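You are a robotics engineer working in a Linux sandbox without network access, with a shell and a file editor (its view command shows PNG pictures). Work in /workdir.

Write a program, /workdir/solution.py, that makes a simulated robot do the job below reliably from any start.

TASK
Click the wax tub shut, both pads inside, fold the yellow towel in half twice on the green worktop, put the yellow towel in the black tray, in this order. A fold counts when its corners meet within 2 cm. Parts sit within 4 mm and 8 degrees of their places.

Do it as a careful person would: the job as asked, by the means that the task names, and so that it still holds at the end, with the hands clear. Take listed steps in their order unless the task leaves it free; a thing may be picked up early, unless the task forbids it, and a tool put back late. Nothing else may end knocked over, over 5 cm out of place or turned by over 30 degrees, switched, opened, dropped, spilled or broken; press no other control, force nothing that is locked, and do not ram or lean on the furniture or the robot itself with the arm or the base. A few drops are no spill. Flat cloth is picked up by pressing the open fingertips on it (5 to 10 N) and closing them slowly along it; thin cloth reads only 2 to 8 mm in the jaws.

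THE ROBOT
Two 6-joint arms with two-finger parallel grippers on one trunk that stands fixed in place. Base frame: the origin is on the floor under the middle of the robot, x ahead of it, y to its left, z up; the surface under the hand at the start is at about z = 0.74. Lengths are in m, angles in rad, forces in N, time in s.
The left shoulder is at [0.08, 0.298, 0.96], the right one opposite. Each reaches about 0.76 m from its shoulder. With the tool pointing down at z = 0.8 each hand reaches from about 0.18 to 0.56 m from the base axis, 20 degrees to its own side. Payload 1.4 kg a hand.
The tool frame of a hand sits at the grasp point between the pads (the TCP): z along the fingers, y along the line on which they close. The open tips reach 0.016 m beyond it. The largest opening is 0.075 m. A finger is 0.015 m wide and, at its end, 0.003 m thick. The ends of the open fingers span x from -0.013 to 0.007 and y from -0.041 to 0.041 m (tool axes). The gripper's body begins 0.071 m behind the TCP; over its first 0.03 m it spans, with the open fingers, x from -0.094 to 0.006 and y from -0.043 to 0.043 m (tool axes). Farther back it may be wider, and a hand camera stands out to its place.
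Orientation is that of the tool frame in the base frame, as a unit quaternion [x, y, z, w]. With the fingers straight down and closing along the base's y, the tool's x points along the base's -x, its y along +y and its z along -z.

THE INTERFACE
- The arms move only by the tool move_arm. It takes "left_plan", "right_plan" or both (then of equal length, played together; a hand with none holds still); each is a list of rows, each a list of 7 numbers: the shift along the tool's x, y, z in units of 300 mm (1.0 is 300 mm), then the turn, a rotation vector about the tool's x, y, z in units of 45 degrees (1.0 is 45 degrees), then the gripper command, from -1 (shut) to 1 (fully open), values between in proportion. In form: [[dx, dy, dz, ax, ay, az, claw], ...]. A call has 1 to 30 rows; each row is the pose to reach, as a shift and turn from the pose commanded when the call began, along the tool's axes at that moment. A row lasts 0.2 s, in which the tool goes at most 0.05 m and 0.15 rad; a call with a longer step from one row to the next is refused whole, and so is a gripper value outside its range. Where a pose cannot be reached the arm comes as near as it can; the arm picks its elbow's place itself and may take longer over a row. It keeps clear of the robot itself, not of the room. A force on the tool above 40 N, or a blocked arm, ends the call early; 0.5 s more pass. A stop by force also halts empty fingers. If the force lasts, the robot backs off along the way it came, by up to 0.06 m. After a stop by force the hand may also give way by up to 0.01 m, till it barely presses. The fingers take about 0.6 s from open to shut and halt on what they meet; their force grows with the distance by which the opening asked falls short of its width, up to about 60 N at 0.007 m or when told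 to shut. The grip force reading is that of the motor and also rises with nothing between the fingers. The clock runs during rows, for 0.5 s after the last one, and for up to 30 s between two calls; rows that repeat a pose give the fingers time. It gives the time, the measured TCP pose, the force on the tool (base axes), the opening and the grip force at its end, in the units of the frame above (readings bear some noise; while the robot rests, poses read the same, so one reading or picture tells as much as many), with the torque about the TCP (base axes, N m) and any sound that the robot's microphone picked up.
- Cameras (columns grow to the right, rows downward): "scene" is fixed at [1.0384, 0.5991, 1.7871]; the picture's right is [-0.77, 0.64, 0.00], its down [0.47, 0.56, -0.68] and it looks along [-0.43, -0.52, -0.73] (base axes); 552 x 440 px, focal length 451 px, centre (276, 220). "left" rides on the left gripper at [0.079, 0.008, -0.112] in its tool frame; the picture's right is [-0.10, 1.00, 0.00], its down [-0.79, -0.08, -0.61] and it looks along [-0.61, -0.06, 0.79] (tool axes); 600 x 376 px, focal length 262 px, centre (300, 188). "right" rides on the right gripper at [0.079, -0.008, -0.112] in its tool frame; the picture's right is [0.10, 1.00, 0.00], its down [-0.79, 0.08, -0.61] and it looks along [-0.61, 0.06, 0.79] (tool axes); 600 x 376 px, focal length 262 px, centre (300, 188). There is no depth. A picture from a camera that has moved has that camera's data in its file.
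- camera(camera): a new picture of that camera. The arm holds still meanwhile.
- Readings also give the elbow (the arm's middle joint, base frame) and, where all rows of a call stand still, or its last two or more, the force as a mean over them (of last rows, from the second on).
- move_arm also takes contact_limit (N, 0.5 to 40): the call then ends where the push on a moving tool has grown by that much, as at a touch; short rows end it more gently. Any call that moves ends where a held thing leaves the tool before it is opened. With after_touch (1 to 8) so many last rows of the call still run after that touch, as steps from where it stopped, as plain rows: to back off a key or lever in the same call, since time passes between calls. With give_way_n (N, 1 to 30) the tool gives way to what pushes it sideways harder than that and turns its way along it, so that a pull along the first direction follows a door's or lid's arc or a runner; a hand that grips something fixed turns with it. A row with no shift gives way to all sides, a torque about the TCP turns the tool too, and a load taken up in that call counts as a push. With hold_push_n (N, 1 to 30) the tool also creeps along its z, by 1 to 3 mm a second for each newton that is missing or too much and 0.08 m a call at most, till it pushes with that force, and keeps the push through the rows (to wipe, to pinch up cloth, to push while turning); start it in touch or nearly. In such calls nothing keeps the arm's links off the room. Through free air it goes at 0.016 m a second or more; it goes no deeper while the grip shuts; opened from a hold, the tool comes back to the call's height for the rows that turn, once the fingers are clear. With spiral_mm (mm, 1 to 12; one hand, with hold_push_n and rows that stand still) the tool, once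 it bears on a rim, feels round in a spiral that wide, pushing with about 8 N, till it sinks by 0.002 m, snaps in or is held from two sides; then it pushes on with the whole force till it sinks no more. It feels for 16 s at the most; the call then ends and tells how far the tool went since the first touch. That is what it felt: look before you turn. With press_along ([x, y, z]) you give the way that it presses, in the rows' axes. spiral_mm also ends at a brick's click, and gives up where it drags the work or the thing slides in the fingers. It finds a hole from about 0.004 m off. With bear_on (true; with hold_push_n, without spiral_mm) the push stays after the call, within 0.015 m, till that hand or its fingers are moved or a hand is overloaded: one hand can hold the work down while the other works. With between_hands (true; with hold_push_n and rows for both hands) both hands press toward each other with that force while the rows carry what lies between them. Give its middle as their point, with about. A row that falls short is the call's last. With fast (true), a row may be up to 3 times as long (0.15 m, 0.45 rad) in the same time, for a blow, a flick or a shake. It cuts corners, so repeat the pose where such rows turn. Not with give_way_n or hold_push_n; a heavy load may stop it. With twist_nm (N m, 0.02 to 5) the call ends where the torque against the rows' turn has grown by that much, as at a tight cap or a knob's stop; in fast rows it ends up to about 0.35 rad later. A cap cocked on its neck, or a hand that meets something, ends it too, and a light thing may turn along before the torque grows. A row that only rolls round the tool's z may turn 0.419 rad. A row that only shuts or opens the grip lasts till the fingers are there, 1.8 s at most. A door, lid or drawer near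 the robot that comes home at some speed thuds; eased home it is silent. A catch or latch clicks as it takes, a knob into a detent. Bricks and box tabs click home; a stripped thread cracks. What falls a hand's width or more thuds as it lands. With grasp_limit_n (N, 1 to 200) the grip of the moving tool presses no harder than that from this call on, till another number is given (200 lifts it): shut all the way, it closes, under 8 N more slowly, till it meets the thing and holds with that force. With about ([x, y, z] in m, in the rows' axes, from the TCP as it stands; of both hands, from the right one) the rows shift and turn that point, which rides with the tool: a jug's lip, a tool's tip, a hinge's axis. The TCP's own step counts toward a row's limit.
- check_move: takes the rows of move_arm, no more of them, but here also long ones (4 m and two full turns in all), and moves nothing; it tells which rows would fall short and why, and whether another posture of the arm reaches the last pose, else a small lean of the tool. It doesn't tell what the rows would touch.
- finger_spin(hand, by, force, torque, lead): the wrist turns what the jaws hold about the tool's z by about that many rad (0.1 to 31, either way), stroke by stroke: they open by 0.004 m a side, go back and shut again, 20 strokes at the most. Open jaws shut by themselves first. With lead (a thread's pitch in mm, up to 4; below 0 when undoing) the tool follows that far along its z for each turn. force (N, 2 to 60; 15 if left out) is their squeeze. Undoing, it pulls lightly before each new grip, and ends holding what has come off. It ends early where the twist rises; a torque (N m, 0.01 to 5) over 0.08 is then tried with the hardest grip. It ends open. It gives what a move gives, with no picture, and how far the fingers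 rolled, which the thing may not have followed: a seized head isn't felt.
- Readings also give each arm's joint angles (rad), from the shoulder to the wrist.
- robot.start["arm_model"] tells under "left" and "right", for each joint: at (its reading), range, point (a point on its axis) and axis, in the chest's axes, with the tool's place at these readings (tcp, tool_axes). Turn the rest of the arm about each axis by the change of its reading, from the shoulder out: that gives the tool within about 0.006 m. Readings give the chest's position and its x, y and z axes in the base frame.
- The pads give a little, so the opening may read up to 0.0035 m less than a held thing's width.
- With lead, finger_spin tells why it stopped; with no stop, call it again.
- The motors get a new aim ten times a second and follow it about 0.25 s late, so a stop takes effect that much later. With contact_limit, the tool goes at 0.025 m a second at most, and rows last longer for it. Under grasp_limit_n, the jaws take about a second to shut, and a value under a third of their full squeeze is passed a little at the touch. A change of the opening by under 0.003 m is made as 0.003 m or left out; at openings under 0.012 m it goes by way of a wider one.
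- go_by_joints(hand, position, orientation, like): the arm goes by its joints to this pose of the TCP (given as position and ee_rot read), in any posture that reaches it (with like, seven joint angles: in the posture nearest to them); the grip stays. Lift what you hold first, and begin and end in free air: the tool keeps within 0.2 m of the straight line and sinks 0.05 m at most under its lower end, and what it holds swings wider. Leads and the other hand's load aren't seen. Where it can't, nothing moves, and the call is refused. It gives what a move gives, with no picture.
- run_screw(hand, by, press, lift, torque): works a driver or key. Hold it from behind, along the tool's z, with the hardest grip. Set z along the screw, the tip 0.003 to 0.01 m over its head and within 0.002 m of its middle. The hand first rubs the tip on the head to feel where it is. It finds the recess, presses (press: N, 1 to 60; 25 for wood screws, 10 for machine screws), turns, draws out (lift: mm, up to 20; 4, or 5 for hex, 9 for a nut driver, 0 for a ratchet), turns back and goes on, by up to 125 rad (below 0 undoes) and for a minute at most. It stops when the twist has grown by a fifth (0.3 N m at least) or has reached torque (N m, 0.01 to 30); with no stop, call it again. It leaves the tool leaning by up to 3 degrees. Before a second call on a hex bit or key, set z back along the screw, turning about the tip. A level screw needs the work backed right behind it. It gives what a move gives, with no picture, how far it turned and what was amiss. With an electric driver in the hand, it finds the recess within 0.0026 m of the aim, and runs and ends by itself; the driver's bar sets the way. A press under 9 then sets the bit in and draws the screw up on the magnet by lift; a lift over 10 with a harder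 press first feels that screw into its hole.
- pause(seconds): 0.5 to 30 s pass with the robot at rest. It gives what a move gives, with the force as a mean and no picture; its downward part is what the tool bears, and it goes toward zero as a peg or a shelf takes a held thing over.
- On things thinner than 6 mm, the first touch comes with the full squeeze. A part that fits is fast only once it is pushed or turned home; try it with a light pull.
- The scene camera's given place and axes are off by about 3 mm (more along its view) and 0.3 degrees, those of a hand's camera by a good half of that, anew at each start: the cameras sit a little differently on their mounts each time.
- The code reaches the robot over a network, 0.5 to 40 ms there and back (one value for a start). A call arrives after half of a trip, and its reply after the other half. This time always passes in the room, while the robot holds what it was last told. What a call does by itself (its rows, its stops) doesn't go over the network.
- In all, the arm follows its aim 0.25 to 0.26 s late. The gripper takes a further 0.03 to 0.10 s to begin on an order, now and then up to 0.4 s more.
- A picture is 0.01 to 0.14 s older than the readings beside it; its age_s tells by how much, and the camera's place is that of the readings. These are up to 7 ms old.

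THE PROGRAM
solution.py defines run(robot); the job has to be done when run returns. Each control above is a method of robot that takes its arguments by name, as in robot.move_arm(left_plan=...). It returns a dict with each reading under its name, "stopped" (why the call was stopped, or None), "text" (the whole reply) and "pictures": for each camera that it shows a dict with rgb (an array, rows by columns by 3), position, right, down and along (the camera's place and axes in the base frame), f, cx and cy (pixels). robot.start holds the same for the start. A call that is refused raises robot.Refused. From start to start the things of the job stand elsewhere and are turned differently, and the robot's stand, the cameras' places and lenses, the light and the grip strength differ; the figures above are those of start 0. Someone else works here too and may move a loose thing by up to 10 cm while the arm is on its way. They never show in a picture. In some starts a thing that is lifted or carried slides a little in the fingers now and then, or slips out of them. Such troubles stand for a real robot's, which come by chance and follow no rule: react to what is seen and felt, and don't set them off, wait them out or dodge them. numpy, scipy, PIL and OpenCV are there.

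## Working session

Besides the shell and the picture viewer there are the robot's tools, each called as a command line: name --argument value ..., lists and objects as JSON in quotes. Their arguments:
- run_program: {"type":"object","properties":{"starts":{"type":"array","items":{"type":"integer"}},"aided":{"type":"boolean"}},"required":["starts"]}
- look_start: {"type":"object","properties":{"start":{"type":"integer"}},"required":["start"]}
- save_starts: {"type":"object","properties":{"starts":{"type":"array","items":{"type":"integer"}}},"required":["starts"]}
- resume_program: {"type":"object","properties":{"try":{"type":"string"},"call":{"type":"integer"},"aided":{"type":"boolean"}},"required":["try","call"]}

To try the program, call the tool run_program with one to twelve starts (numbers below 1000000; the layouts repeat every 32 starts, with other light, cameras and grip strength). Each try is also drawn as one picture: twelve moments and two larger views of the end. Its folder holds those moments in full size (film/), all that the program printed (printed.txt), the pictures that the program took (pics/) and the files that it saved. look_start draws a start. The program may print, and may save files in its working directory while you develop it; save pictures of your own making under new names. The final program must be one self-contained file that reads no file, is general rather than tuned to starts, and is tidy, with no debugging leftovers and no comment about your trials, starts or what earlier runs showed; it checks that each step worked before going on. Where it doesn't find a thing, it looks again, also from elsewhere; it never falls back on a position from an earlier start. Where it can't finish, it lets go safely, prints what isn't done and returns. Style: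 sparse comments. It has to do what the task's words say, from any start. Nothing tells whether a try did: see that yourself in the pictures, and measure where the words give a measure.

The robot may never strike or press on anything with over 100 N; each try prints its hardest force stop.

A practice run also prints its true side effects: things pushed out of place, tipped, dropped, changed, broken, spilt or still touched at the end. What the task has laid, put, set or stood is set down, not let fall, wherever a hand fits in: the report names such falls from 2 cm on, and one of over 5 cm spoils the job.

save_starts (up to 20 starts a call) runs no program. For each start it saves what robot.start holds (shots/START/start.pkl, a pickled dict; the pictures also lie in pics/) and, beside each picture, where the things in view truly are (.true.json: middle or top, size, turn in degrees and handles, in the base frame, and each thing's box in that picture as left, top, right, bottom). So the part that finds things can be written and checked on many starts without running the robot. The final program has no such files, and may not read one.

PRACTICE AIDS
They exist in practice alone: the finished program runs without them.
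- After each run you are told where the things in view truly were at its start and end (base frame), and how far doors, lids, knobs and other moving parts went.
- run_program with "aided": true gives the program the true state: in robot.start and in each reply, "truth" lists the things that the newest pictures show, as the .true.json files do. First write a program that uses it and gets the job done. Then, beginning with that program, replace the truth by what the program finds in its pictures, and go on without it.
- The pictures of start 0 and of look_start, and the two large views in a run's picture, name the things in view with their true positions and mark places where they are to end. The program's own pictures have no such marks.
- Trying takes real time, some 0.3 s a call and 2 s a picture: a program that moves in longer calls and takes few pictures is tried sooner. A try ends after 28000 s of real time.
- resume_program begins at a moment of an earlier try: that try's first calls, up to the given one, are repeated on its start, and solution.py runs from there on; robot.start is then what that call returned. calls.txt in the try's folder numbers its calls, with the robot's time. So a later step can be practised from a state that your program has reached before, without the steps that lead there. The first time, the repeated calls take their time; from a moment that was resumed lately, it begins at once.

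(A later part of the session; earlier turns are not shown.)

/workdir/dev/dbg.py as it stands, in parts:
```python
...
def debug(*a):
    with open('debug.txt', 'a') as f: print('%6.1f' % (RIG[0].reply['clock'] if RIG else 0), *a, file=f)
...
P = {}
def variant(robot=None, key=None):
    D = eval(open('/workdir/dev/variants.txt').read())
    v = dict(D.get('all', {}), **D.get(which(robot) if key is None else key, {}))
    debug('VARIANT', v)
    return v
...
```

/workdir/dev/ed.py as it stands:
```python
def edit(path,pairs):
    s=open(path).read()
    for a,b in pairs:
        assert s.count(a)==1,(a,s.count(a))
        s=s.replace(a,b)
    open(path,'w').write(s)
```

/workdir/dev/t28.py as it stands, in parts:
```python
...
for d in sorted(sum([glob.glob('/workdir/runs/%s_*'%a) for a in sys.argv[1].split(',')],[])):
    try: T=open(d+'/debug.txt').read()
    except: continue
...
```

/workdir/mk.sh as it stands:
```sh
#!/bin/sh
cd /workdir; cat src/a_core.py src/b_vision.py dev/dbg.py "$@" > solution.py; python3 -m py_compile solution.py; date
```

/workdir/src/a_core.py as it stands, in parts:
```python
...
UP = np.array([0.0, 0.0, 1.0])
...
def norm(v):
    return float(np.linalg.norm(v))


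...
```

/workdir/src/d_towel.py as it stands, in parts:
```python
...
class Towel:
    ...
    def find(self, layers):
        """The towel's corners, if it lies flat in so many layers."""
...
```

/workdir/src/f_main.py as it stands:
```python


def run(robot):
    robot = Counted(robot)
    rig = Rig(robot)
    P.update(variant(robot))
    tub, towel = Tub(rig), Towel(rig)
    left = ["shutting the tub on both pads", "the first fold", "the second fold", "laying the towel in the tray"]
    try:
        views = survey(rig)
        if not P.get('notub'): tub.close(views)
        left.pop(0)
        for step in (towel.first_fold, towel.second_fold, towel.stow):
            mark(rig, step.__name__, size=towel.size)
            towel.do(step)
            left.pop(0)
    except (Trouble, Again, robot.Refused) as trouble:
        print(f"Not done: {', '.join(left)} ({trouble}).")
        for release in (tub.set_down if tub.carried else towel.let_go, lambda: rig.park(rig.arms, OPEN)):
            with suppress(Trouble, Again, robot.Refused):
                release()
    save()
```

run_program --starts '[412,413,414,415,428,429,430,431,432,433,434,435]' --aided true

```text
start 412: the program ran to its end; ended at 267 s after 242 calls; force stops 0; side effects: none; picture: runs/125_start412/film.png
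truly, at the start (base frame, m): wax tub middle [0.417, 0.42, 0.772], turned 35.0 degrees; wax pad middle [0.484, 0.191, 0.748], turned 110.0 degrees; wax pad middle [0.418, 0.279, 0.748], turned -163.0 degrees; tub lid middle [0.345, 0.186, 0.747], turned -46.0 degrees; yellow towel middle [0.435, -0.071, 0.744], its own corners [[0.223, 0.053, 0.744], [0.301, -0.281, 0.743], [0.649, -0.204, 0.745], [0.566, 0.142, 0.744]], 98% lying open; green worktop top [0.552, -0.1, 0.74], turned -90.0 degrees; black tray top [0.41, -0.45, 0.744], turned -90.0 degrees; red tray middle [0.31, 0.81, 0.753], turned -90.0 degrees
truly, at the end (base frame, m): wax tub middle [0.415, 0.42, 0.772], turned 36.0 degrees; tub lid middle [0.415, 0.42, 0.799], turned -5.0 degrees; yellow towel middle [0.415, -0.445, 0.757], its own corners [[0.495, -0.359, 0.752], [0.496, -0.353, 0.756], [0.499, -0.366, 0.766], [0.494, -0.349, 0.747]], 25% lying open; green worktop top [0.552, -0.1, 0.74], turned -90.0 degrees; black tray top [0.41, -0.45, 0.744], turned -90.0 degrees; black tray middle [0.41, -0.45, 0.76], turned -90.0 degrees

start 413: the program ran to its end; ended at 290 s after 298 calls; force stops 0; side effects: none; picture: runs/125_start413/film.png
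truly, at the start (base frame, m): wax tub middle [0.272, 0.275, 0.772], turned 92.0 degrees; wax pad middle [0.361, 0.343, 0.748], turned -69.0 degrees; wax pad middle [0.405, 0.44, 0.748], turned 161.0 degrees; tub lid middle [0.303, 0.457, 0.747], turned -2.0 degrees; yellow towel middle [0.467, 0.083, 0.744], its own corners [[0.27, 0.229, 0.744], [0.311, -0.111, 0.743], [0.666, -0.072, 0.745], [0.621, 0.281, 0.744]], 98% lying open; green worktop top [0.502, 0.05, 0.74], turned -90.0 degrees; black tray top [0.36, -0.3, 0.744], turned -90.0 degrees; black tray middle [0.36, -0.3, 0.76], turned -90.0 degrees
truly, at the end (base frame, m): wax tub middle [0.271, 0.276, 0.772], turned 90.0 degrees; tub lid middle [0.271, 0.276, 0.799], turned -41.0 degrees; yellow towel middle [0.36, -0.298, 0.756], its own corners [[0.431, -0.208, 0.753], [0.439, -0.203, 0.756], [0.445, -0.214, 0.763], [0.438, -0.204, 0.747]], 26% lying open; green worktop top [0.502, 0.05, 0.74], turned -90.0 degrees; black tray top [0.36, -0.3, 0.744], turned -90.0 degrees; black tray middle [0.36, -0.3, 0.76], turned -90.0 degrees

start 414: the program ran to its end; ended at 264 s after 245 calls; force stops 0; side effects: none; picture: runs/125_start414/film.png
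truly, at the start (base frame, m): wax tub middle [0.39, 0.443, 0.772], turned 144.0 degrees; wax pad middle [0.443, 0.243, 0.748], turned -154.0 degrees; wax pad middle [0.509, 0.465, 0.748], turned -168.0 degrees; tub lid middle [0.354, 0.268, 0.747], turned 89.0 degrees; yellow towel middle [0.463, 0.004, 0.744], its own corners [[0.264, 0.147, 0.744], [0.31, -0.193, 0.743], [0.664, -0.148, 0.745], [0.614, 0.204, 0.744]], 98% lying open; green worktop top [0.552, 0.0, 0.74], turned -90.0 degrees; black tray top [0.41, -0.35, 0.744], turned -90.0 degrees; black tray middle [0.41, -0.35, 0.76], turned -90.0 degrees
truly, at the end (base frame, m): wax tub middle [0.389, 0.443, 0.772], turned 145.0 degrees; tub lid middle [0.389, 0.443, 0.799], turned 125.0 degrees; yellow towel middle [0.414, -0.346, 0.756], its own corners [[0.493, -0.251, 0.752], [0.49, -0.249, 0.758], [0.494, -0.261, 0.764], [0.493, -0.254, 0.747]], 26% lying open; green worktop top [0.552, 0.0, 0.74], turned -90.0 degrees; black tray top [0.41, -0.35, 0.744], turned -90.0 degrees; black tray middle [0.41, -0.35, 0.76], turned -90.0 degrees

start 415: the program ran to its end; ended at 309 s after 276 calls; force stops 0; side effects: none; picture: runs/125_start415/film.png
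truly, at the start (base frame, m): wax tub middle [0.368, 0.225, 0.772], turned -10.0 degrees; wax pad middle [0.62, 0.329, 0.748], turned -20.0 degrees; wax pad middle [0.517, 0.229, 0.748], turned 91.0 degrees; tub lid middle [0.566, 0.424, 0.747], turned 30.0 degrees; yellow towel middle [0.558, -0.002, 0.744], its own corners [[0.361, 0.144, 0.744], [0.402, -0.197, 0.743], [0.757, -0.157, 0.745], [0.711, 0.196, 0.744]], 98% lying open; green worktop top [0.652, -0.05, 0.74], turned -90.0 degrees; black tray top [0.51, -0.4, 0.744], turned -90.0 degrees
truly, at the end (base frame, m): wax tub middle [0.367, 0.224, 0.772], turned -11.0 degrees; tub lid middle [0.367, 0.224, 0.799], turned 3.0 degrees; yellow towel middle [0.504, -0.4, 0.756], its own corners [[0.581, -0.308, 0.752], [0.576, -0.301, 0.754], [0.583, -0.314, 0.764], [0.58, -0.305, 0.747]], 26% lying open; green worktop top [0.652, -0.05, 0.74], turned -90.0 degrees; black tray top [0.51, -0.4, 0.744], turned -90.0 degrees; black tray middle [0.51, -0.4, 0.76], turned -90.0 degrees

start 428: the program ran to its end; ended at 267 s after 278 calls; force stops 0; side effects: none; picture: runs/125_start428/film.png
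truly, at the start (base frame, m): wax tub middle [0.291, 0.423, 0.772], turned 179.0 degrees; wax pad middle [0.339, 0.567, 0.748], turned 116.0 degrees; wax pad middle [0.33, 0.327, 0.748], turned -132.0 degrees; tub lid middle [0.546, 0.355, 0.747], turned 164.0 degrees; yellow towel middle [0.479, 0.054, 0.744], its own corners [[0.289, 0.209, 0.744], [0.315, -0.134, 0.743], [0.671, -0.109, 0.745], [0.641, 0.245, 0.744]], 98% lying open; green worktop top [0.552, 0.05, 0.74], turned -90.0 degrees; black tray top [0.41, -0.3, 0.744], turned -90.0 degrees; black tray middle [0.41, -0.3, 0.76], turned -90.0 degrees
truly, at the end (base frame, m): wax tub middle [0.289, 0.423, 0.772], turned 179.0 degrees; tub lid middle [0.289, 0.423, 0.799], turned 88.0 degrees; yellow towel middle [0.413, -0.298, 0.756], its own corners [[0.488, -0.206, 0.753], [0.485, -0.196, 0.756], [0.489, -0.21, 0.765], [0.491, -0.206, 0.747]], 26% lying open; green worktop top [0.552, 0.05, 0.74], turned -90.0 degrees; black tray top [0.41, -0.3, 0.744], turned -90.0 degrees; black tray middle [0.41, -0.3, 0.76], turned -90.0 degrees

start 429: the program ran to its end; ended at 295 s after 285 calls; force stops 0; side effects: none; picture: runs/125_start429/film.png
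truly, at the start (base frame, m): wax tub middle [0.321, 0.298, 0.772], turned 103.0 degrees; wax pad middle [0.533, 0.477, 0.748], turned 91.0 degrees; wax pad middle [0.515, 0.34, 0.748], turned 45.0 degrees; tub lid middle [0.343, 0.492, 0.747], turned -7.0 degrees; yellow towel middle [0.552, 0.073, 0.744], its own corners [[0.38, 0.248, 0.744], [0.368, -0.095, 0.743], [0.725, -0.111, 0.745], [0.734, 0.245, 0.744]], 98% lying open; green worktop top [0.602, 0.05, 0.74], turned -90.0 degrees; black tray top [0.46, -0.3, 0.744], turned -90.0 degrees; black tray middle [0.46, -0.3, 0.76], turned -90.0 degrees
truly, at the end (base frame, m): wax tub middle [0.32, 0.299, 0.772], turned 103.0 degrees; tub lid middle [0.32, 0.299, 0.799], turned -42.0 degrees; yellow towel middle [0.454, -0.299, 0.756], its own corners [[0.52, -0.207, 0.753], [0.529, -0.202, 0.753], [0.538, -0.215, 0.763], [0.527, -0.2, 0.747]], 26% lying open; green worktop top [0.602, 0.05, 0.74], turned -90.0 degrees; black tray top [0.46, -0.3, 0.744], turned -90.0 degrees; black tray middle [0.46, -0.3, 0.76], turned -90.0 degrees

start 430: the program ran to its end; ended at 259 s after 240 calls; force stops 0; side effects: none; picture: runs/125_start430/film.png
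truly, at the start (base frame, m): wax tub middle [0.494, 0.206, 0.772], turned 133.0 degrees; wax pad middle [0.29, 0.193, 0.748], turned 155.0 degrees; wax pad middle [0.461, 0.355, 0.748], turned -132.0 degrees; tub lid middle [0.321, 0.313, 0.747], turned 43.0 degrees; yellow towel middle [0.458, -0.081, 0.744], its own corners [[0.256, 0.057, 0.744], [0.31, -0.281, 0.743], [0.663, -0.228, 0.745], [0.604, 0.123, 0.744]], 98% lying open; green worktop top [0.552, -0.1, 0.74], turned -90.0 degrees; black tray top [0.41, -0.45, 0.744], turned -90.0 degrees
truly, at the end (base frame, m): wax tub middle [0.492, 0.207, 0.772], turned 133.0 degrees; tub lid middle [0.492, 0.207, 0.799], turned 108.0 degrees; yellow towel middle [0.414, -0.442, 0.756], its own corners [[0.494, -0.348, 0.752], [0.491, -0.345, 0.757], [0.495, -0.357, 0.764], [0.496, -0.351, 0.747]], 26% lying open; green worktop top [0.552, -0.1, 0.74], turned -90.0 degrees; black tray top [0.41, -0.45, 0.744], turned -90.0 degrees; black tray middle [0.41, -0.45, 0.76], turned -90.0 degrees

start 431: the program ran to its end; ended at 272 s after 279 calls; force stops 0; side effects: none; picture: runs/125_start431/film.png
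truly, at the start (base frame, m): wax tub middle [0.274, 0.189, 0.772], turned -72.0 degrees; wax pad middle [0.563, 0.268, 0.748], turned 122.0 degrees; wax pad middle [0.241, 0.109, 0.748], turned -9.0 degrees; tub lid middle [0.316, 0.079, 0.747], turned -176.0 degrees; yellow towel middle [0.492, -0.143, 0.744], its own corners [[0.287, -0.008, 0.744], [0.347, -0.346, 0.743], [0.699, -0.286, 0.745], [0.634, 0.064, 0.744]], 98% lying open; green worktop top [0.502, -0.15, 0.74], turned -90.0 degrees; black tray top [0.36, -0.5, 0.744], turned -90.0 degrees; black tray middle [0.36, -0.5, 0.76], turned -90.0 degrees
truly, at the end (base frame, m): wax tub middle [0.276, 0.189, 0.772], turned -72.0 degrees; tub lid middle [0.276, 0.189, 0.799], turned -162.0 degrees; yellow towel middle [0.365, -0.5, 0.756], its own corners [[0.448, -0.412, 0.752], [0.438, -0.403, 0.754], [0.446, -0.416, 0.764], [0.445, -0.41, 0.747]], 26% lying open; green worktop top [0.502, -0.15, 0.74], turned -90.0 degrees; black tray top [0.36, -0.5, 0.744], turned -90.0 degrees; black tray middle [0.36, -0.5, 0.76], turned -90.0 degrees

start 432: the program ran to its end; ended at 299 s after 293 calls; force stops 0; side effects: none; picture: runs/125_start432/film.png
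truly, at the start (base frame, m): wax tub middle [0.318, 0.327, 0.772], turned 90.0 degrees; wax pad middle [0.619, 0.377, 0.748], turned 49.0 degrees; wax pad middle [0.52, 0.328, 0.748], turned 89.0 degrees; tub lid middle [0.348, 0.503, 0.747], turned -145.0 degrees; yellow towel middle [0.446, 0.048, 0.744], its own corners [[0.258, 0.206, 0.744], [0.278, -0.137, 0.743], [0.635, -0.119, 0.745], [0.611, 0.236, 0.744]], 97% lying open; green worktop top [0.552, 0.0, 0.74], turned -90.0 degrees; black tray top [0.41, -0.35, 0.744], turned -90.0 degrees; black tray middle [0.41, -0.35, 0.76], turned -90.0 degrees
truly, at the end (base frame, m): wax tub middle [0.318, 0.327, 0.772], turned 90.0 degrees; tub lid middle [0.318, 0.327, 0.799], turned -175.0 degrees; yellow towel middle [0.413, -0.348, 0.756], its own corners [[0.486, -0.254, 0.752], [0.486, -0.247, 0.757], [0.49, -0.26, 0.764], [0.489, -0.255, 0.747]], 26% lying open; green worktop top [0.552, 0.0, 0.74], turned -90.0 degrees; black tray top [0.41, -0.35, 0.744], turned -90.0 degrees; black tray middle [0.41, -0.35, 0.76], turned -90.0 degrees

start 433: the program ran to its end; ended at 291 s after 252 calls; force stops 0; side effects: none; picture: runs/125_start433/film.png
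truly, at the start (base frame, m): wax tub middle [0.53, 0.262, 0.772], turned 104.0 degrees; wax pad middle [0.428, 0.327, 0.748], turned 67.0 degrees; wax pad middle [0.315, 0.404, 0.748], turned 23.0 degrees; tub lid middle [0.322, 0.304, 0.747], turned -85.0 degrees; yellow towel middle [0.539, 0.043, 0.744], its own corners [[0.351, 0.201, 0.744], [0.371, -0.142, 0.743], [0.728, -0.124, 0.745], [0.704, 0.231, 0.744]], 98% lying open; green worktop top [0.602, 0.0, 0.74], turned -90.0 degrees; black tray top [0.46, -0.35, 0.744], turned -90.0 degrees; black tray middle [0.46, -0.35, 0.76], turned -90.0 degrees
truly, at the end (base frame, m): wax tub middle [0.535, 0.261, 0.772], turned 105.0 degrees; tub lid middle [0.535, 0.261, 0.799], turned 9.0 degrees; yellow towel middle [0.462, -0.354, 0.756], its own corners [[0.538, -0.26, 0.752], [0.534, -0.255, 0.757], [0.538, -0.266, 0.764], [0.538, -0.262, 0.747]], 26% lying open; green worktop top [0.602, 0.0, 0.74], turned -90.0 degrees; black tray top [0.46, -0.35, 0.744], turned -90.0 degrees; black tray middle [0.46, -0.35, 0.76], turned -90.0 degrees

start 434: the program ran to its end; ended at 281 s after 262 calls; force stops 0; side effects: none; picture: runs/125_start434/film.png
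truly, at the start (base frame, m): wax tub middle [0.49, 0.23, 0.772], turned 114.0 degrees; wax pad middle [0.279, 0.173, 0.748], turned 61.0 degrees; wax pad middle [0.478, 0.42, 0.748], turned 56.0 degrees; tub lid middle [0.282, 0.287, 0.747], turned -72.0 degrees; yellow towel middle [0.465, -0.098, 0.744], its own corners [[0.271, 0.052, 0.744], [0.305, -0.29, 0.743], [0.661, -0.257, 0.745], [0.622, 0.097, 0.744]], 98% lying open; green worktop top [0.552, -0.1, 0.74], turned -90.0 degrees; black tray top [0.41, -0.45, 0.744], turned -90.0 degrees
truly, at the end (base frame, m): wax tub middle [0.492, 0.226, 0.772], turned 110.0 degrees; tub lid middle [0.492, 0.226, 0.799], turned -18.0 degrees; yellow towel middle [0.414, -0.447, 0.756], its own corners [[0.498, -0.359, 0.753], [0.495, -0.354, 0.759], [0.503, -0.368, 0.765], [0.5, -0.36, 0.747]], 26% lying open; green worktop top [0.552, -0.1, 0.74], turned -90.0 degrees; black tray top [0.41, -0.45, 0.744], turned -90.0 degrees; black tray middle [0.41, -0.45, 0.76], turned -90.0 degrees

start 435: the program ran to its end; ended at 364 s after 303 calls; force stops 0; side effects: none; picture: runs/125_start435/film.png
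truly, at the start (base frame, m): wax tub middle [0.488, 0.405, 0.772], turned 141.0 degrees; wax pad middle [0.659, 0.24, 0.748], turned 0.0 degrees; wax pad middle [0.575, 0.167, 0.748], turned 83.0 degrees; tub lid middle [0.394, 0.114, 0.747], turned 21.0 degrees; yellow towel middle [0.594, -0.083, 0.744], its own corners [[0.394, 0.059, 0.744], [0.442, -0.28, 0.743], [0.796, -0.234, 0.745], [0.744, 0.118, 0.744]], 98% lying open; green worktop top [0.652, -0.1, 0.74], turned -90.0 degrees; black tray top [0.51, -0.45, 0.744], turned -90.0 degrees; red tray middle [0.41, 0.81, 0.753], turned -90.0 degrees
truly, at the end (base frame, m): wax tub middle [0.487, 0.406, 0.772], turned 141.0 degrees; tub lid middle [0.487, 0.406, 0.799], turned 5.0 degrees; yellow towel middle [0.513, -0.443, 0.756], its own corners [[0.596, -0.352, 0.753], [0.588, -0.345, 0.756], [0.593, -0.359, 0.764], [0.594, -0.353, 0.747]], 26% lying open; green worktop top [0.652, -0.1, 0.74], turned -90.0 degrees; black tray top [0.51, -0.45, 0.744], turned -90.0 degrees; black tray middle [0.51, -0.45, 0.76], turned -90.0 degrees
```

```bash
cd /workdir && python3 dev/d2.py 125; python3 dev/t28.py 125; grep -E "AGAIN|STOP|resq" runs/125_*/debug.txt | sed 's/runs\/125_start//; s/\/debug.txt//; s/the commanded pose.*//' | cut -c1-200
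```

```text
 412  -1   2   4  13  14 -87  -1  -6   3  -2   8   2   5  -4 -17  18   0 15 
 413  -5   3   4  16  16 -84   0  -2   4   0   5   1   7   1 -10  15  20 15 
 414   1   2   4  11  11 -86  -3  -4   3  -6   9  -3   1   5  -7  13  12 24 
 415   0   0  -2  10  10 -89  -6  -4   7  -1  11  -4   3   4  -9  15   8 14 
 428 -13   2   1  13  13 -95 -14 -12  13   1  19  -6  -2  10  -4  15  16 7 
 429  -5  -1  -1  12  12 -90   0   1   5  -5  10   2  11  -2 -15  20  12 19 
 430  -2   3  -0  10  10 -91  -3  -4   4  -3   8  -5  -1   6  -6  13   0 14 
 431   3  -6  -1  12  12 -88  -6  -4   6  -4  14  -7   1   7  -6  15   0 15 
 432  -3  -1  -1  11  11 -86  -6  -5   5  -5  10  -3   1   8  -5  14  12 10 
 433   2  -0   1  11  11 -86  -1  -2   4  -2   6  -4   0   7  -4  12   4 27 
 434  -3   0  -5  12  13 -91  -7  -4   4  -5   9  -5   3   6  -8  16   0 10 
 435   1  -1   0   9   9 -84  -5  -7   6  -4  12  -6  -1   8  -6  15   4 6 
       a  ya   b  yb  m1 tip exB exC eyB eyC  m2 sxB sxC syB syC  mS pitch
      -2   0   0  12  12 -88  -4  -4   5  -3  10  -3   2   5  -8  15   7
     4.1 2.3 2.6 1.7 1.8 3.1 3.8 3.0 2.4 2.1 3.5 3.0 3.6 4.1 4.0 2.1 6.7
125_start412   o 64 w [11.6]       turn  12 Cy [ -2  -2 -16 -15 -17] By [ 3  3 -3 -3 -4] Cx [-6 -6  4  5  5]
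125_start413   o 64 w [11.0]       turn   3 Cy [  0   0 -11 -11 -10] By [4 4 0 1 1] Cx [-2 -2  6  7  7]
125_start414   o 64 w [14.0]       turn   6 Cy [-6 -7 -7 -7 -7] By [3 2 6 5 5] Cx [-4 -5  1  1  1]
125_start415   o 64 w [12.2]       turn   8 Cy [-1 -2 -8 -8 -9] By [7 7 4 4 4] Cx [-4 -4  2  3  3]
125_start428   o 64 w [13.4]       turn   6 Cy [ 1  0 -3 -2 -4] By [13 11 10 10 10] Cx [-12 -11  -2  -2  -2]
125_start429   o 64 w [11.0]       turn  -6 Cy [ -5  -5 -14 -14 -15] By [ 5  5 -1 -1 -2] Cx [ 1  1 11 10 11]
125_start430   o 63 w [13.0]       turn  11 Cy [-3 -4 -5 -6 -6] By [4 4 7 6 6] Cx [-4 -5 -1 -1 -1]
125_start431   o 64 w [12.8]       turn  14 Cy [-4 -4 -4 -5 -6] By [6 6 8 6 7] Cx [-4 -5  0  1  1]
125_start432   o 64 w [13.7]       turn   4 Cy [-5 -5 -4 -4 -5] By [5 5 6 7 8] Cx [-5 -5  0  1  1]
125_start433   o 64 w [13.8]       turn   2 Cy [-2 -3 -5 -4 -4] By [4 4 7 7 7] Cx [-2 -4  0  0  0]
125_start434   o 64 w [14.6]       turn   8 Cy [-5 -5 -8 -8 -8] By [4 4 6 6 6] Cx [-4 -4  4  4  3]
125_start435   o 63 w [14.0]       turn   9 Cy [-4 -4 -3 -3 -6] By [6 6 9 9 8] Cx [-7 -7 -2 -1 -1]
A dx [-0.2 -1.   0.5 -0.2] [0.5 1.7 0.5 0.4] dy [-0.  -1.4 -0.2  0.2] [0.5 4.1 0.4 0.6]
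B dx [-0.3  1.5 -0.1 -0.1] [0.7 2.2 0.5 0.3] dy [-0.1 -0.3 -0.2 -0.1] [0.4 3.5 0.8 0.6]
C dx [-0.4  6.6  0.4  0. ] [0.8 2.  0.6 0.4] dy [-0.4 -4.   0.1 -0.8] [0.5 4.7 0.6 1.1]
413:  70.5 AGAIN the pad has moved
414: 161.9 STOP stopped in row 5 (right hand): the held thing left the tool; 
414: 171.0 resqueezed | l tip [280.5 138.5 746.3] F [-0.3 -0.4  4.5] w 4.1 g 51 | r tip [ 319.2 -177.7  742.9] F [0.1 1.  3.4] w 3.5 g 51
415:  86.8 AGAIN the pad needs another grip
415: 214.1 resqueezed | l tip [378.9 130.3 744.2] F [-0.6  0.1  1.9] w 3.8 g 47 | r tip [ 415.1 -184.5  740.1] F [-0.4 -0.1  2.6] w 3.5 g 49
428: 204.6 STOP stopped in row 4 (right hand): the held thing left the tool; 
429:  74.2 AGAIN the pad has moved
430: 157.6 STOP stopped in row 4 (right hand): the held thing left the tool; 
431: 241.7 STOP stopped in row 10 (right hand): the held thing left the tool; 
432:  84.6 AGAIN the pad needs another grip
432: 205.4 resqueezed | l tip [276.3 194.6 748.1] F [0.1 0.2 1.4] w 3.9 g 52 | r tip [ 295.5 -120.6  743.5] F [-0.4 -0.1  2.3] w 5.3 g 12
435:  41.7 AGAIN the pad needs another grip
435: 103.2 AGAIN the pad has moved
435: 131.3 AGAIN the pad needs another grip
435: 261.1 resqueezed | l tip [414.1  46.1 746.2] F [ 0.2 -0.4  1.9] w 3.9 g 58 | r tip [ 457.5 -264.2  743. ] F [-0.2 -0.3  1.8] w 5.1 g 9
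```

```bash
cd /workdir && cat > dev/t29.py <<'E'
import sys,glob,re,numpy as np
np.set_printoptions(precision=1,suppress=True,linewidth=250)
num=lambda s: np.array(s.split(),float)
R=[];N=[]
for d in sorted(sum([glob.glob('/workdir/runs/%s_*'%a) for a in sys.argv[1].split(',')],[])):
    try: T=open(d+'/debug.txt').read()
    except: continue
    if 'MARK stow' not in T or 'TOWEL FOLD2' not in T: continue
    t=T[T.find('MARK stow'):]
    if 'lift |' not in t: continue
    t=t[:t.find('TOWEL lift')+200]
    co=np.array(eval(re.findall(r'find (\[\[.*\]\])',t)[0])); l=co[0]+co[3]-co[1]-co[2]; l/=np.linalg.norm(l); ax=np.array([[l[1],-l[0]],l])
    F=np.array(eval(re.findall(r'TOWEL FOLD2 (\[\[.*\]\])',T)[-1]),float)[:,:2]; top=float(re.findall(r'TOWEL FOLD2 \[\[.*\]\] (\S+)',T)[-1])
    pr=re.findall(r'pressed . r tip \[(.*?)\] F \[(.*?)\] w (\S+)',t); sh=re.findall(r'shut . r tip \[(.*?)\] F \[(.*?)\] w (\S+) g (\S+)',t)[0]
    if not 62<float(pr[0][2])<66: continue
    e=num(re.findall(r'approach right \[.*?\] \[(.*?)\]',t)[-1])[:2]
    p=num(pr[0][0]); s=num(sh[0]); w=float(re.findall(r'lift \|.* w (\S+) g',t)[0])
    FF=(F-F[3])@ax.T
    R.append([w,*(p[:2]-e)@ax.T,p[2]-740,num(pr[0][1])[2],*(s-p)[:2]@ax.T,s[2]-p[2],num(sh[1])[2],*(p[:2]-F.mean(0))@ax.T,p[0],p[1],len(pr),FF[1,1]-FF[2,1],FF[2,1],FF[2,0],top*1000-740,np.degrees(np.arctan2(-l[0],l[1]))]); N.append(d[14:])
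R=np.array(R); names='w ex ey z F dx dy dz Fs cx cy X Y n BC Cy Cx top turn'.split()
print(' '*14,' '.join('%5s'%n for n in names))
for i in np.argsort(R[:,0]): print(N[i].ljust(14),' '.join('%5.1f'%x if abs(x)<100 else '%5.0f'%x for x in R[i]))
print('corr'.ljust(14),' '.join('%5.2f'%x for x in np.corrcoef(R.T)[0]))
E
python3 dev/t29.py 102,103,104,105,106,108,109,115,122,125
```

```text
                   w    ex    ey     z     F    dx    dy    dz    Fs    cx    cy     X     Y     n    BC    Cy    Cx   top  turn
103_start236     9.1  -3.2  23.5   7.4  10.5  -1.9   9.0   1.6   4.8  -121  -152   398 -75.2   1.0   7.0  -6.9  -1.1  31.0   8.9
104_start236     9.1  -4.3  23.4   7.9  10.4  -1.9   9.7   0.5   4.8  -118  -155   394 -77.0   1.0   7.7 -12.1   0.6  30.0   6.4
106_start320     9.2  -6.0  24.8   7.9  12.2  -3.6   8.2   2.9   5.9  -121  -150   398  -167   1.0   2.0   8.0   0.7  34.0   5.1
106_start323     9.4  -4.4  23.1   3.5   9.0  -2.8  12.1   1.5   4.6  -118  -162   430  -266   1.0  15.3  -7.3  -8.0  29.0  14.2
115_start386     9.7  -2.7  23.5   9.3  10.6  -2.1   6.9   1.8   5.7  -121  -154   391  -172   1.0   1.1  -6.3  -7.7  32.0   5.8
104_start295     9.9  -3.5  23.8   8.4   9.9  -2.4  10.0  -0.1   3.2  -107  -154   410  -225   1.0   1.6   3.5  -3.6  35.0   7.8
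103_start289     9.9  -1.8  24.0   6.0   9.7  -1.8   8.6   1.3   3.8  -116  -159   442  -120   1.0  10.0  -9.8  -3.7  31.0   3.9
105_start303     9.9  -2.1  24.5   6.3   9.4  -4.9   9.1   1.6   6.3  -115  -149   422  -246   1.0   6.8   4.3   3.9  34.0  11.0
105_start305    10.0  -2.0  23.1   5.1   9.8  -1.4   9.4   0.3   5.5  -117  -154   394  -126   1.0  10.0 -11.0  -0.8  29.0   4.4
106_start321    10.1  -3.4  22.7   1.3   9.8  -0.9   9.1   1.6   2.9  -121  -150   450  -115   1.0   4.3  15.1 -17.8  33.0   9.3
106_start317    10.2  -2.4  22.8   4.8   9.7  -1.2  12.1   4.5   3.5  -119  -150   409 -64.3   1.0  11.0   0.4   5.1  33.0   6.7
103_start269    10.3  -2.5  21.8   4.3  10.1   0.2  11.3   5.0   4.4  -113  -154   392 -67.6   1.0   8.3   1.9  -2.1  33.0  -2.9
102_start236    10.3  -1.7  22.6   7.6  10.3  -2.0  10.7   0.7   4.6  -119  -150   389 -75.6   2.0   5.8 -13.3   1.5  33.0   6.4
115_start378    10.6  -2.4  22.9   7.1   9.7  -1.2   9.6   0.3   3.8  -119  -157   399 -73.4   1.0  10.6  -6.4 -11.1  32.0   8.6
115_start358    10.7  -0.7  22.3   5.3   7.5  -1.7  10.4   4.7   3.5  -110  -160   457  -183   1.0  11.7 -12.9  -8.9  32.0   8.0
105_start310    10.9  -2.1  23.9   8.5   9.9  -3.4  11.0   2.3   4.9  -117  -145   424  -112   3.0   7.3   3.2  -0.2  33.0  14.0
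125_start413    11.0  -2.1  22.9   5.2   8.8   2.6  10.9   3.3   4.3  -109  -156   409 -69.1   1.0   3.9   0.1  -2.0  34.0   3.4
125_start429    11.0  -2.1  22.2   5.8   9.7   2.4  11.2   2.0   5.1  -114  -154   364 -64.5   1.0   9.9  -4.9   1.5  34.0  -5.8
104_start243    11.1  -5.4  24.9   7.6   9.8  -1.5   7.3   0.1   5.6  -118  -149   449  -216   1.0   5.8  -2.7  -2.4  33.0   7.7
103_start295    11.2  -2.6  23.9   8.7   8.9  -3.4  10.1   0.4   5.0  -120  -147   421  -236   1.0   2.3   7.3 -14.5  33.0  16.1
109_start342    11.3  -2.8  23.6   7.4   9.8  -3.1   8.5   3.0   4.9  -119  -150   415  -115   1.0   8.9   0.0  -6.1  34.0   9.9
108_start325    11.4  -1.9  23.7   7.6   9.3  -0.3  10.1   0.7   4.0  -118  -155   414  -115   1.0   4.0  -1.7  -2.2  31.0   7.7
102_start237    11.5  -3.9  20.6   4.6  11.8  -1.7  12.1   3.7   6.0  -116  -158   379 -73.8   1.0  13.0  -9.9   4.2  31.0  -1.3
103_start243    11.5  -3.3  24.6   7.0   9.2  -3.6   8.5   1.4   5.8  -119  -149   454  -217   1.0  11.2  -1.3  -5.2  35.0   7.6
115_start380    11.5  -2.9  24.7   4.9   9.8  -3.7   7.5   3.7   4.6  -119  -149   458  -229   1.0  12.2  -0.7  -8.5  33.0  16.2
125_start412    11.6  -1.5  23.9   7.3  10.9  -5.2   8.5   2.6   4.5  -115  -149   445  -221   1.0   5.2  -1.9  -5.5  35.0  12.0
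108_start329    11.6  -1.3  22.6   6.5  10.6  -2.1   9.9   2.9   5.6  -118  -156   411  -128   1.0   9.3 -14.0  -0.9  30.0   7.8
102_start289    11.7  -3.8  24.5   5.6   9.4  -0.5   9.8   2.7   4.9  -122  -148   465  -133   1.0  13.0 -30.2   8.1  31.0  11.5
108_start326    11.7  -3.6  24.3   7.3   7.7  -5.8   8.7   2.7   4.2  -120  -156   444  -174   1.0   7.3  -7.3 -10.4  31.0  10.2
102_start269    12.0  -2.7  21.2   4.9   8.9   2.1  11.1   3.6   5.0  -113  -153   370 -70.3   1.0  12.3 -10.8  13.1  35.0  -5.7
105_start309    12.1  -2.2  24.5   9.6  10.6  -1.8  10.4   1.8   4.9  -114  -149   419  -164   1.0  18.0  -0.1   1.0  31.0   8.2
106_start312    12.2  -3.8  24.2   6.4   9.8  -2.4   9.9   0.1   4.5  -124  -147   404  -167   1.0   7.0   1.2 -13.0  32.0   9.7
108_start324    12.2  -2.8  24.5  10.0  10.1  -2.1  11.1  -1.3   3.5  -115  -154   414  -256   3.0   6.3  -2.0 -10.6  31.0  11.1
104_start289    12.2  -5.3  23.6   5.4   8.5  -1.6  11.2   2.1   5.1  -117  -152   477  -124   1.0   7.3   0.2  -1.0  33.0  13.7
125_start415    12.2  -1.8  23.9   6.0   8.6  -2.2   8.6   1.2   4.1  -108  -153   468  -183   1.0   8.3  -1.4  -4.2  34.0   7.9
105_start308    12.3  -4.4  24.3   7.6  10.4  -1.2   8.2  -0.4   5.3  -121  -148   392  -182   1.0   5.0   2.1  -1.9  35.0   3.4
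105_start300    12.4  -2.6  22.3   6.9  10.2  -0.5   9.7   0.9   3.7  -119  -154   378 -69.1   1.0  11.0   0.1  -4.0  33.0   1.1
106_start322    12.4  -3.1  23.5   9.9   9.7  -0.6  10.4  -0.5   4.5  -119  -152   395  -169   1.0   7.1  -5.9  -1.6  29.0   5.7
109_start338    12.4  -2.4  24.9   9.8  10.2  -1.8   9.5  -0.1   4.3  -116  -148   405  -202   1.0   8.7   3.6  -4.6  35.0   6.9
115_start355    12.5  -3.6  24.9   7.2   9.2  -1.6  10.4   1.3   5.0  -117  -150   409  -222   1.0   6.6   3.8 -10.4  30.0  14.7
108_start328    12.5  -4.8  24.2   6.8  11.5  -1.1   8.2  -0.9   6.3  -118  -155   394  -217   1.0   8.4  -8.7  -3.1  31.0   7.1
106_start314    12.5  -1.5  24.7   8.5  10.5  -1.0  10.1  -0.5   5.9  -117  -150   422 -74.8   2.0   8.2  -8.2   0.1  33.0  13.5
108_start331    12.5  -4.2  23.2   8.6  11.3  -1.7   9.1   1.5   6.1  -115  -158   409  -174   1.0   7.3 -13.0  -0.7  32.0   7.4
109_start334    12.5  -3.0  25.2   8.0  10.4  -1.4  12.3  -0.2   4.7  -117  -154   420  -214   1.0   4.4  -0.8  -7.2  30.0   9.6
115_start357    12.6  -2.6  23.6   8.3  10.0  -1.1  11.8   0.4   5.0  -117  -154   413  -115   1.0   4.8  -2.8  -9.4  32.0   7.4
108_start332    12.6  -3.6  22.6   7.0   9.4  -2.7  10.0   1.6   3.9  -122  -153   384 -69.7   1.0   8.1  -4.1  -8.5  31.0   6.0
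109_start335    12.6  -3.3  25.1   4.6   8.8  -4.4  10.3   2.8   6.0  -124  -144   423  -253   1.0   4.8   1.6  -5.8  36.0  15.5
102_start295    12.7  -2.7  24.4   8.2   9.3  -1.7   9.9  -1.2   3.6  -110  -156   419  -245   1.0   1.9  -0.3  -7.3  31.0  13.2
103_start229    12.8  -3.7  23.6   7.2  11.1  -0.6  13.0   0.2   4.7  -126  -152   417  -120   1.0   5.0   0.9 -15.1  33.0  11.0
125_start431    12.8  -2.2  25.2   7.5   8.7  -1.7  12.0   1.3   6.3  -119  -152   412  -241   2.0   9.7  -4.1  -4.1  31.0  14.2
105_start302    12.9  -2.8  25.3   6.3   8.9  -2.5  12.2   2.2   5.6  -119  -150   431  -224   1.0  12.0  -8.7  -2.7  31.0  10.7
115_start356    13.0  -3.0  23.0   9.7   9.8  -1.9  10.9   0.1   3.9  -118  -155   403  -230   1.0  10.0  -3.8  -8.7  31.0   8.5
125_start430    13.0  -2.9  24.3   8.6   9.8  -1.3  11.4   0.9   2.3  -120  -154   424  -222   1.0   7.1  -3.4  -3.7  31.0  10.6
115_start371    13.0  -3.8  23.5   8.6   9.8  -1.4   9.8  -1.1   4.7  -119  -152   457  -218   1.0   3.5   0.2 -10.2  32.0  12.5
105_start307    13.0 -12.2  21.4  10.2  10.9  -4.5   7.7  -0.3   3.9 -48.2  -181   449  -212   1.0  13.1  -2.0  -8.8  30.0 -12.6
103_start237    13.0  -2.8  23.2   5.6  10.6  -0.0  12.6   2.1   5.4  -111  -156   392 -74.0   2.0  16.0  -5.0  -3.0  33.0   0.3
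102_start243    13.0  -3.9  24.2   7.2  11.1  -0.9  10.0  -1.3   3.2  -116  -154   459  -229   1.0  13.5 -11.0  -0.7  29.0   8.8
104_start229    13.1  -2.8  23.7   6.9   9.1  -0.8  12.2   2.0   5.0  -119  -153   408  -121   1.0   5.0  -2.9  -1.4  32.0   7.2
105_start311    13.2  -3.2  24.3   3.2   9.6  -2.1   9.9   1.7   4.2  -117  -160   423  -128   1.0  14.7  -9.8  -1.8  30.0  10.3
109_start345    13.2  -2.3  23.8   6.8  10.3  -1.3  11.0   0.7   3.9  -119  -153   409  -162   1.0  10.0  -3.0  -7.5  36.0   8.3
108_start333    13.3  -4.2  22.9   4.2  10.5  -0.5  10.7   1.3   4.2  -122  -151   373 -73.0   1.0  10.1 -15.8   8.4  31.0  -1.4
103_start221    13.4  -4.0  22.9   5.9  12.9  -0.7  11.8   1.2   5.1  -120  -155   402 -77.0   1.0   7.2  -8.5  -5.0  34.0   6.9
106_start316    13.4  -2.4  24.5   6.0   8.2  -1.6  11.4   0.4   4.2  -115  -152   448  -232   1.0   5.9  12.7  -9.0  35.0   9.6
105_start301    13.4  -3.5  22.3   4.6  12.6  -0.8  11.3   1.8   6.6  -123  -149   372 -78.2   1.0  10.9 -11.0   1.1  31.0  -0.7
115_start376    13.4  -2.7  23.0   7.1  10.6  -3.1  10.6   2.1   5.2  -120  -144   430  -170   1.0   6.1  -0.5  -6.3  34.0  14.3
125_start428    13.4  -1.4  23.6   7.7   8.9  -1.0  10.4   1.2   5.4  -115  -154   394 -71.3   1.0  11.3   1.3 -11.9  33.0   6.3
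109_start340    13.4  -2.3  23.5   7.5  10.5  -1.2  10.9   1.5   4.7  -125  -148   400  -168   1.0   6.6  -4.6 -10.7  31.0   7.8
106_start315    13.5  -2.2  24.2   8.0   9.6  -2.0  10.9   0.7   4.4  -122  -152   424  -250   1.0   6.5  -3.0 -12.2  31.0  14.8
103_start257    13.6  -2.4  23.1   5.2  10.1  -0.7  10.9   2.3   4.0  -126  -148   446  -116   1.0   2.5  -2.1 -10.6  31.0  10.6
102_start257    13.6  -3.2  23.7   5.6   9.1  -0.7  10.8   1.1   4.7  -117  -148   444  -114   1.0   6.9  -0.5  -3.1  32.0   9.7
105_start306    13.6  -3.1  23.9   7.7   9.6  -0.5  10.6   1.7   5.7  -116  -154   401  -224   1.0   7.4  -6.8  -2.6  32.0   5.0
102_start221    13.6  -4.5  24.1   6.4   9.6  -1.0  12.3   0.4   4.4  -119  -153   409 -74.7   1.0   7.9 -12.8   3.9  30.0   9.5
125_start432    13.7  -1.7  23.7   9.0   9.0  -0.2  11.3   0.9   5.5  -113  -153   392  -116   1.0  10.0  -4.7  -5.3  31.0   3.8
108_start330    13.7  -3.2  24.2   7.0   8.2  -1.0  10.4   3.1   5.7  -118  -156   392  -225   1.0  12.8 -15.9  -2.8  30.0   3.0
103_start220    13.7  -2.4  25.4   5.2   8.7  -2.3  10.1   0.0   3.9  -120  -152   448  -232   1.0   7.3 -10.2  -4.5  32.0  13.6
108_start327    13.7  -2.9  24.2   8.5  10.8  -1.3  10.7  -1.2   3.1  -115  -156   410  -244   1.0   5.2  -6.6  -3.0  31.0   8.8
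109_start339    13.7  -3.1  23.0   9.0  10.6  -1.0   9.4  -0.6   3.5  -114  -153   452  -219   1.0   3.1  -0.9 -11.1  30.0   5.9
122_start404    13.7  -2.6  23.6  10.3   9.5  -0.9  11.1   2.5   4.4  -117  -151   410  -158   1.0   7.6  -4.4  -6.4  33.0   5.1
106_start313    13.8  -2.6  24.0   7.3  10.4  -1.1  11.3   0.5   3.8  -122  -149   415  -173   1.0   6.9 -10.0   4.0  35.0  11.8
109_start344    13.8  -2.2  24.3   7.1   9.6  -1.0  10.9  -0.9   4.7  -117  -152   409  -169   2.0   8.2  -4.9  -6.9  31.0   9.4
109_start343    13.8  -2.9  23.8   5.2  10.4  -1.2  11.7   2.6   5.3  -121  -148   431  -116   1.0  10.2  -5.4  -6.7  32.0  15.6
125_start433    13.8  -2.0  22.8   7.8   9.1  -0.9  11.3  -0.1   3.6  -120  -153   375  -125   1.0   6.0  -1.9  -2.1  31.0   2.1
105_start304    13.9  -4.0  23.7   6.7  10.7  -0.9  11.3   0.3   4.4  -111  -157   397  -120   1.0  12.2  -0.3  -9.0  31.0   4.2
103_start218    13.9  -2.1  24.0   7.8   9.6  -1.2  12.0  -0.3   2.8  -123  -149   405 -72.3   1.0   0.9   0.8 -12.0  32.0   8.4
104_start257    13.9  -1.8  23.6   5.5   9.7  -1.0   9.8   1.1   3.8  -114  -147   445  -110   1.0   8.9  -0.2  -5.1  34.0   8.6
106_start318    14.0  -2.8  23.7   6.3   9.5  -1.0  11.1   0.1   4.4  -119  -152   401  -122   1.0   5.0  -2.9  -9.4  33.0   6.6
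115_start359    14.0  -3.0  24.4   9.8  11.7  -1.1   9.7  -1.7   4.3  -114  -155   419  -242   1.0   6.9  -1.6  -7.4  32.0  10.7
109_start336    14.0  -1.6  22.1   6.7  11.7  -1.4   9.8  -1.0   4.0  -111  -161   395  -125   1.0  10.0  -8.9  -4.1  32.0   0.8
125_start414    14.0  -2.5  23.2   8.6  10.5  -0.4  10.6  -0.8   3.7  -121  -153   406  -122   1.0   8.9  -5.6  -3.6  31.0   6.3
125_start435    14.0  -2.4  24.0   9.6  11.6  -1.2  10.3  -1.3   3.8  -115  -153   458  -211   1.0   9.9  -4.0  -6.7  31.0   8.9
104_start269    14.2  -4.2  22.4   4.5  11.4  -1.2  11.3   2.7   6.9  -118  -149   385 -68.9   1.0  12.9  -6.9   3.2  33.0  -2.0
104_start218    14.2  -2.0  22.9   7.1   8.6  -0.7  11.1  -0.1   3.8  -110  -159   412 -77.0   1.0   8.9  -9.9  -1.4  31.0   8.1
109_start341    14.3  -3.2  23.2   6.4  10.0  -1.1  11.7  -0.2   3.4  -115  -158   413  -172   1.0  10.3  -7.5  -4.1  32.0   8.2
109_start337    14.4  -2.1  22.8   4.7   9.7  -2.0  11.9   0.5   4.7  -112  -157   394  -118   1.0   8.9 -11.1   2.5  32.0   2.4
125_start434    14.6  -1.7  23.1   6.1   9.5  -1.7  12.0   0.1   4.2  -118  -156   408  -223   1.0   8.6  -4.5  -3.7  32.0   8.5
115_start382    14.9  -2.4  23.6   9.3   9.6  -1.4  11.6   0.2   4.5  -116  -153   405  -116   1.0   4.3   1.1 -11.0  31.0  10.7
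106_start319    15.0  -3.4  23.6   7.6  10.2  -0.3   9.2  -0.9   4.3  -115  -155   448  -178   1.0  10.0  -7.9  -1.7  30.0   5.2
103_start250    15.9  -1.4  23.7   8.4  10.8  -1.3  11.3   0.4   5.1  -114  -156   417 -76.7   1.0   7.8  -3.9  -0.7  31.0  10.1
corr            1.00  0.08  0.06  0.17  0.08  0.24  0.40 -0.39 -0.11  0.04 -0.04  0.01 -0.04 -0.08  0.07 -0.10 -0.11 -0.14  0.01
```

```bash
cd /workdir && grep -n -B2 -A3 "P.get('\(roll\|stow\|carry\)" runs/121_start404/solution.py | cut -c1-200; cat dev/sv.py | head -30; grep -h VARIANT runs/11[1-4]*/debug.txt runs/119*/debug.txt runs/12[01]*/debug.txt | cut -c8- | sort | uniq -c; ls runs | sed 's/_start.*//' | uniq -c | tail -50 | tr '\n' ' '
```

```text
import sys,glob,re,numpy as np
np.set_printoptions(precision=0,suppress=True,linewidth=220)
num=lambda s: np.array(s.split(),float)
rows=[]
for d in sorted(sum([glob.glob('/workdir/runs/%s_*'%a) for a in sys.argv[1].split(',')],[])):
    T=open(d+'/debug.txt').read(); var=re.findall(r'VARIANT (.*)',T)[0].replace("'notub': 1, ",'').replace("'",'')
    if 'TOWEL STOWED' not in T: rows.append((var,d[-4:]+' incomplete '+str(re.findall(r'AGAIN (.*)',T)))); continue
    t=T[T.find('MARK stow'):]
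    g=lambda tag,i=-1: np.array(eval(re.findall(r'TOWEL %s (\[\[.*\]\])'%tag,t)[i]),float)[:,:2]
    co=np.array(eval(re.findall(r'find (\[\[.*\]\])',t)[0])); l=co[0]+co[3]-co[1]-co[2]; l/=np.linalg.norm(l); ax=np.array([[l[1],-l[0]],l])
    F=g('',0); f=(F-F[3])@ax.T; S=g('STOWED'); s=S-S[3]; mx=lambda X: max(np.linalg.norm(p-q) for p in X for q in X)
    w=re.findall(r'lift \|.* w (\S+) g',t); p=num(re.findall(r'pressed . r tip \[(.*?)\]',t)[0]); sh=num(re.findall(r'shut . r tip \[(.*?)\]',t)[0])
    L=g('lift',0)
    rows.append((var,'%s w %s zp %.1f zs %.1f dy %.0f slide %.0f | shift y %s x %s | m2 %.0f mS %.0f %s'%(d[-4:],'/'.join(w),p[2]-740,sh[2]-740,(sh-p)[:2]@l,(L-F)[3]@l,(s-f)[:3,1],(s-f)[:3,0],mx(F),mx(S),'STOP'*('STOP' in t))))
last=None
for var,r in sorted(rows):
    if var!=last: print(var); last=var
    print('  ',r)
      4 VARIANT {'notub': 1, 'roll': 0.3, 'carry': 0.4}
      4 VARIANT {'notub': 1, 'stow': (0.05, 0.55), 'carry': 0.4}
      4 VARIANT {'notub': 1, 'stow': (0.058, 0.45)}
     20 VARIANT {}
     12 075       1 076       1 077       1 078       1 079       1 080       1 081       1 082       1 083       1 084       1 085       1 086       1 087       1 088       1 089       1 090       1 091       1 092       1 093       1 094      12 095       1 096       1 097      12 098       1 099       1 100       1 101       8 102      12 103       8 104      12 105      12 106      12 107      10 108      12 109      12 110       4 111       1 112      12 113       4 114      12 115       1 117      12 118       1 119      11 120       1 121       1 122      12 123       1 124      12 125 
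```

```bash
cd /workdir && grep -n -B3 -A3 "P.get('\(roll\|stow\|carry\)" runs/120_start404/solution.py | cut -c1-220; python3 dev/sv.py 119,120,121 | cut -c1-200
```

```text
1278-                # A tilted hand has to sink as it shuts, to keep its outer finger down.
1279-                sink = np.linalg.pinv(arm.fk(arm.q)[2]) @ np.r_[-UP * np.sin(hold.tilt) * arm.opening / 2, 0, 0, 0]
1280-                plans[arm] = [(arm.sent + sink * t, arm.opening * (1 - t)) for t in np.arange(1, steps + 1) / steps]
1281:                if layers == 4 and P.get('roll'):
1282-                    roll, q, plans[arm] = P['roll'], arm.q, []
1283-                    for t in np.arange(1, steps + 1) / steps:
1284-                        drop = (np.sin(hold.tilt) - np.sin(hold.tilt + roll * t) * (1 - t)) * arm.opening / 2
--
1465-        tray = rig.seek(find_tray, "tray")
1466-        corners = self.find(4)
1467-        ahead, left = towel_axes(corners)
1468:        bite, tilt = P.get('stow', (0.058, 0.26)) if self.tries == 1 else (0.068, 0.2)
1469-        hold = Hold(arm, (corners[1] + corners[2]) / 2 - ahead * nearer, left, heading(ahead), bite, tilt)
1470-
1471-        def way_in(middle, turn):
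--
1474-
1475-        hold.suit([(p, hold.tilt) for p in [hold.edge] + way_in(*tray)])
1476-        self.take_side(hold, self.size / 4 + nearer, 4, tray)
1477:        hold.tilt = P.get('carry', hold.tilt)
1478-        self.carry({arm: [hold.pose(at(hold.edge + left * 0.01, TABLE + 0.062))]}, step=0.012)
1479-        for part in (slice(0, 3), slice(3, 5)):
1480-            tray = find_tray(rig.look()) or trayTraceback (most recent call last):
  File "/workdir/dev/sv.py", line 6, in <module>
    T=open(d+'/debug.txt').read(); var=re.findall(r'VARIANT (.*)',T)[0].replace("'notub': 1, ",'').replace("'",'')
      ~~~~^^^^^^^^^^^^^^^^
FileNotFoundError: [Errno 2] No such file or directory: '/workdir/runs/121_start404/debug.txt'
```

```bash
cd /workdir && cp src/d_towel.py dev/d_towel_v6.py && python3 - <<'E'
exec(open('dev/ed.py').read())
edit('src/d_towel.py',[('''np.r_[-UP * np.sin(hold.tilt) * arm.opening / 2, 0, 0, 0]''','''np.r_[(hold.inward * P.get('scoop', 0) * (layers == 4) - UP * (np.sin(hold.tilt) + P.get('sink', 0) * (layers == 4))) * arm.opening / 2, 0, 0, 0]''')])
V={'all':dict(notub=1)}
for k in range(32): V[k]=[dict(scoop=0.45),dict(scoop=0.45,sink=0.2),dict(sink=0.25)][k%3]
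open('dev/variants.txt','w').write(repr(V))
E
./mk.sh src/c_tub.py src/d_towel.py src/e_survey.py src/f_main.py
```

```text
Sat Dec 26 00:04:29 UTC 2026
```

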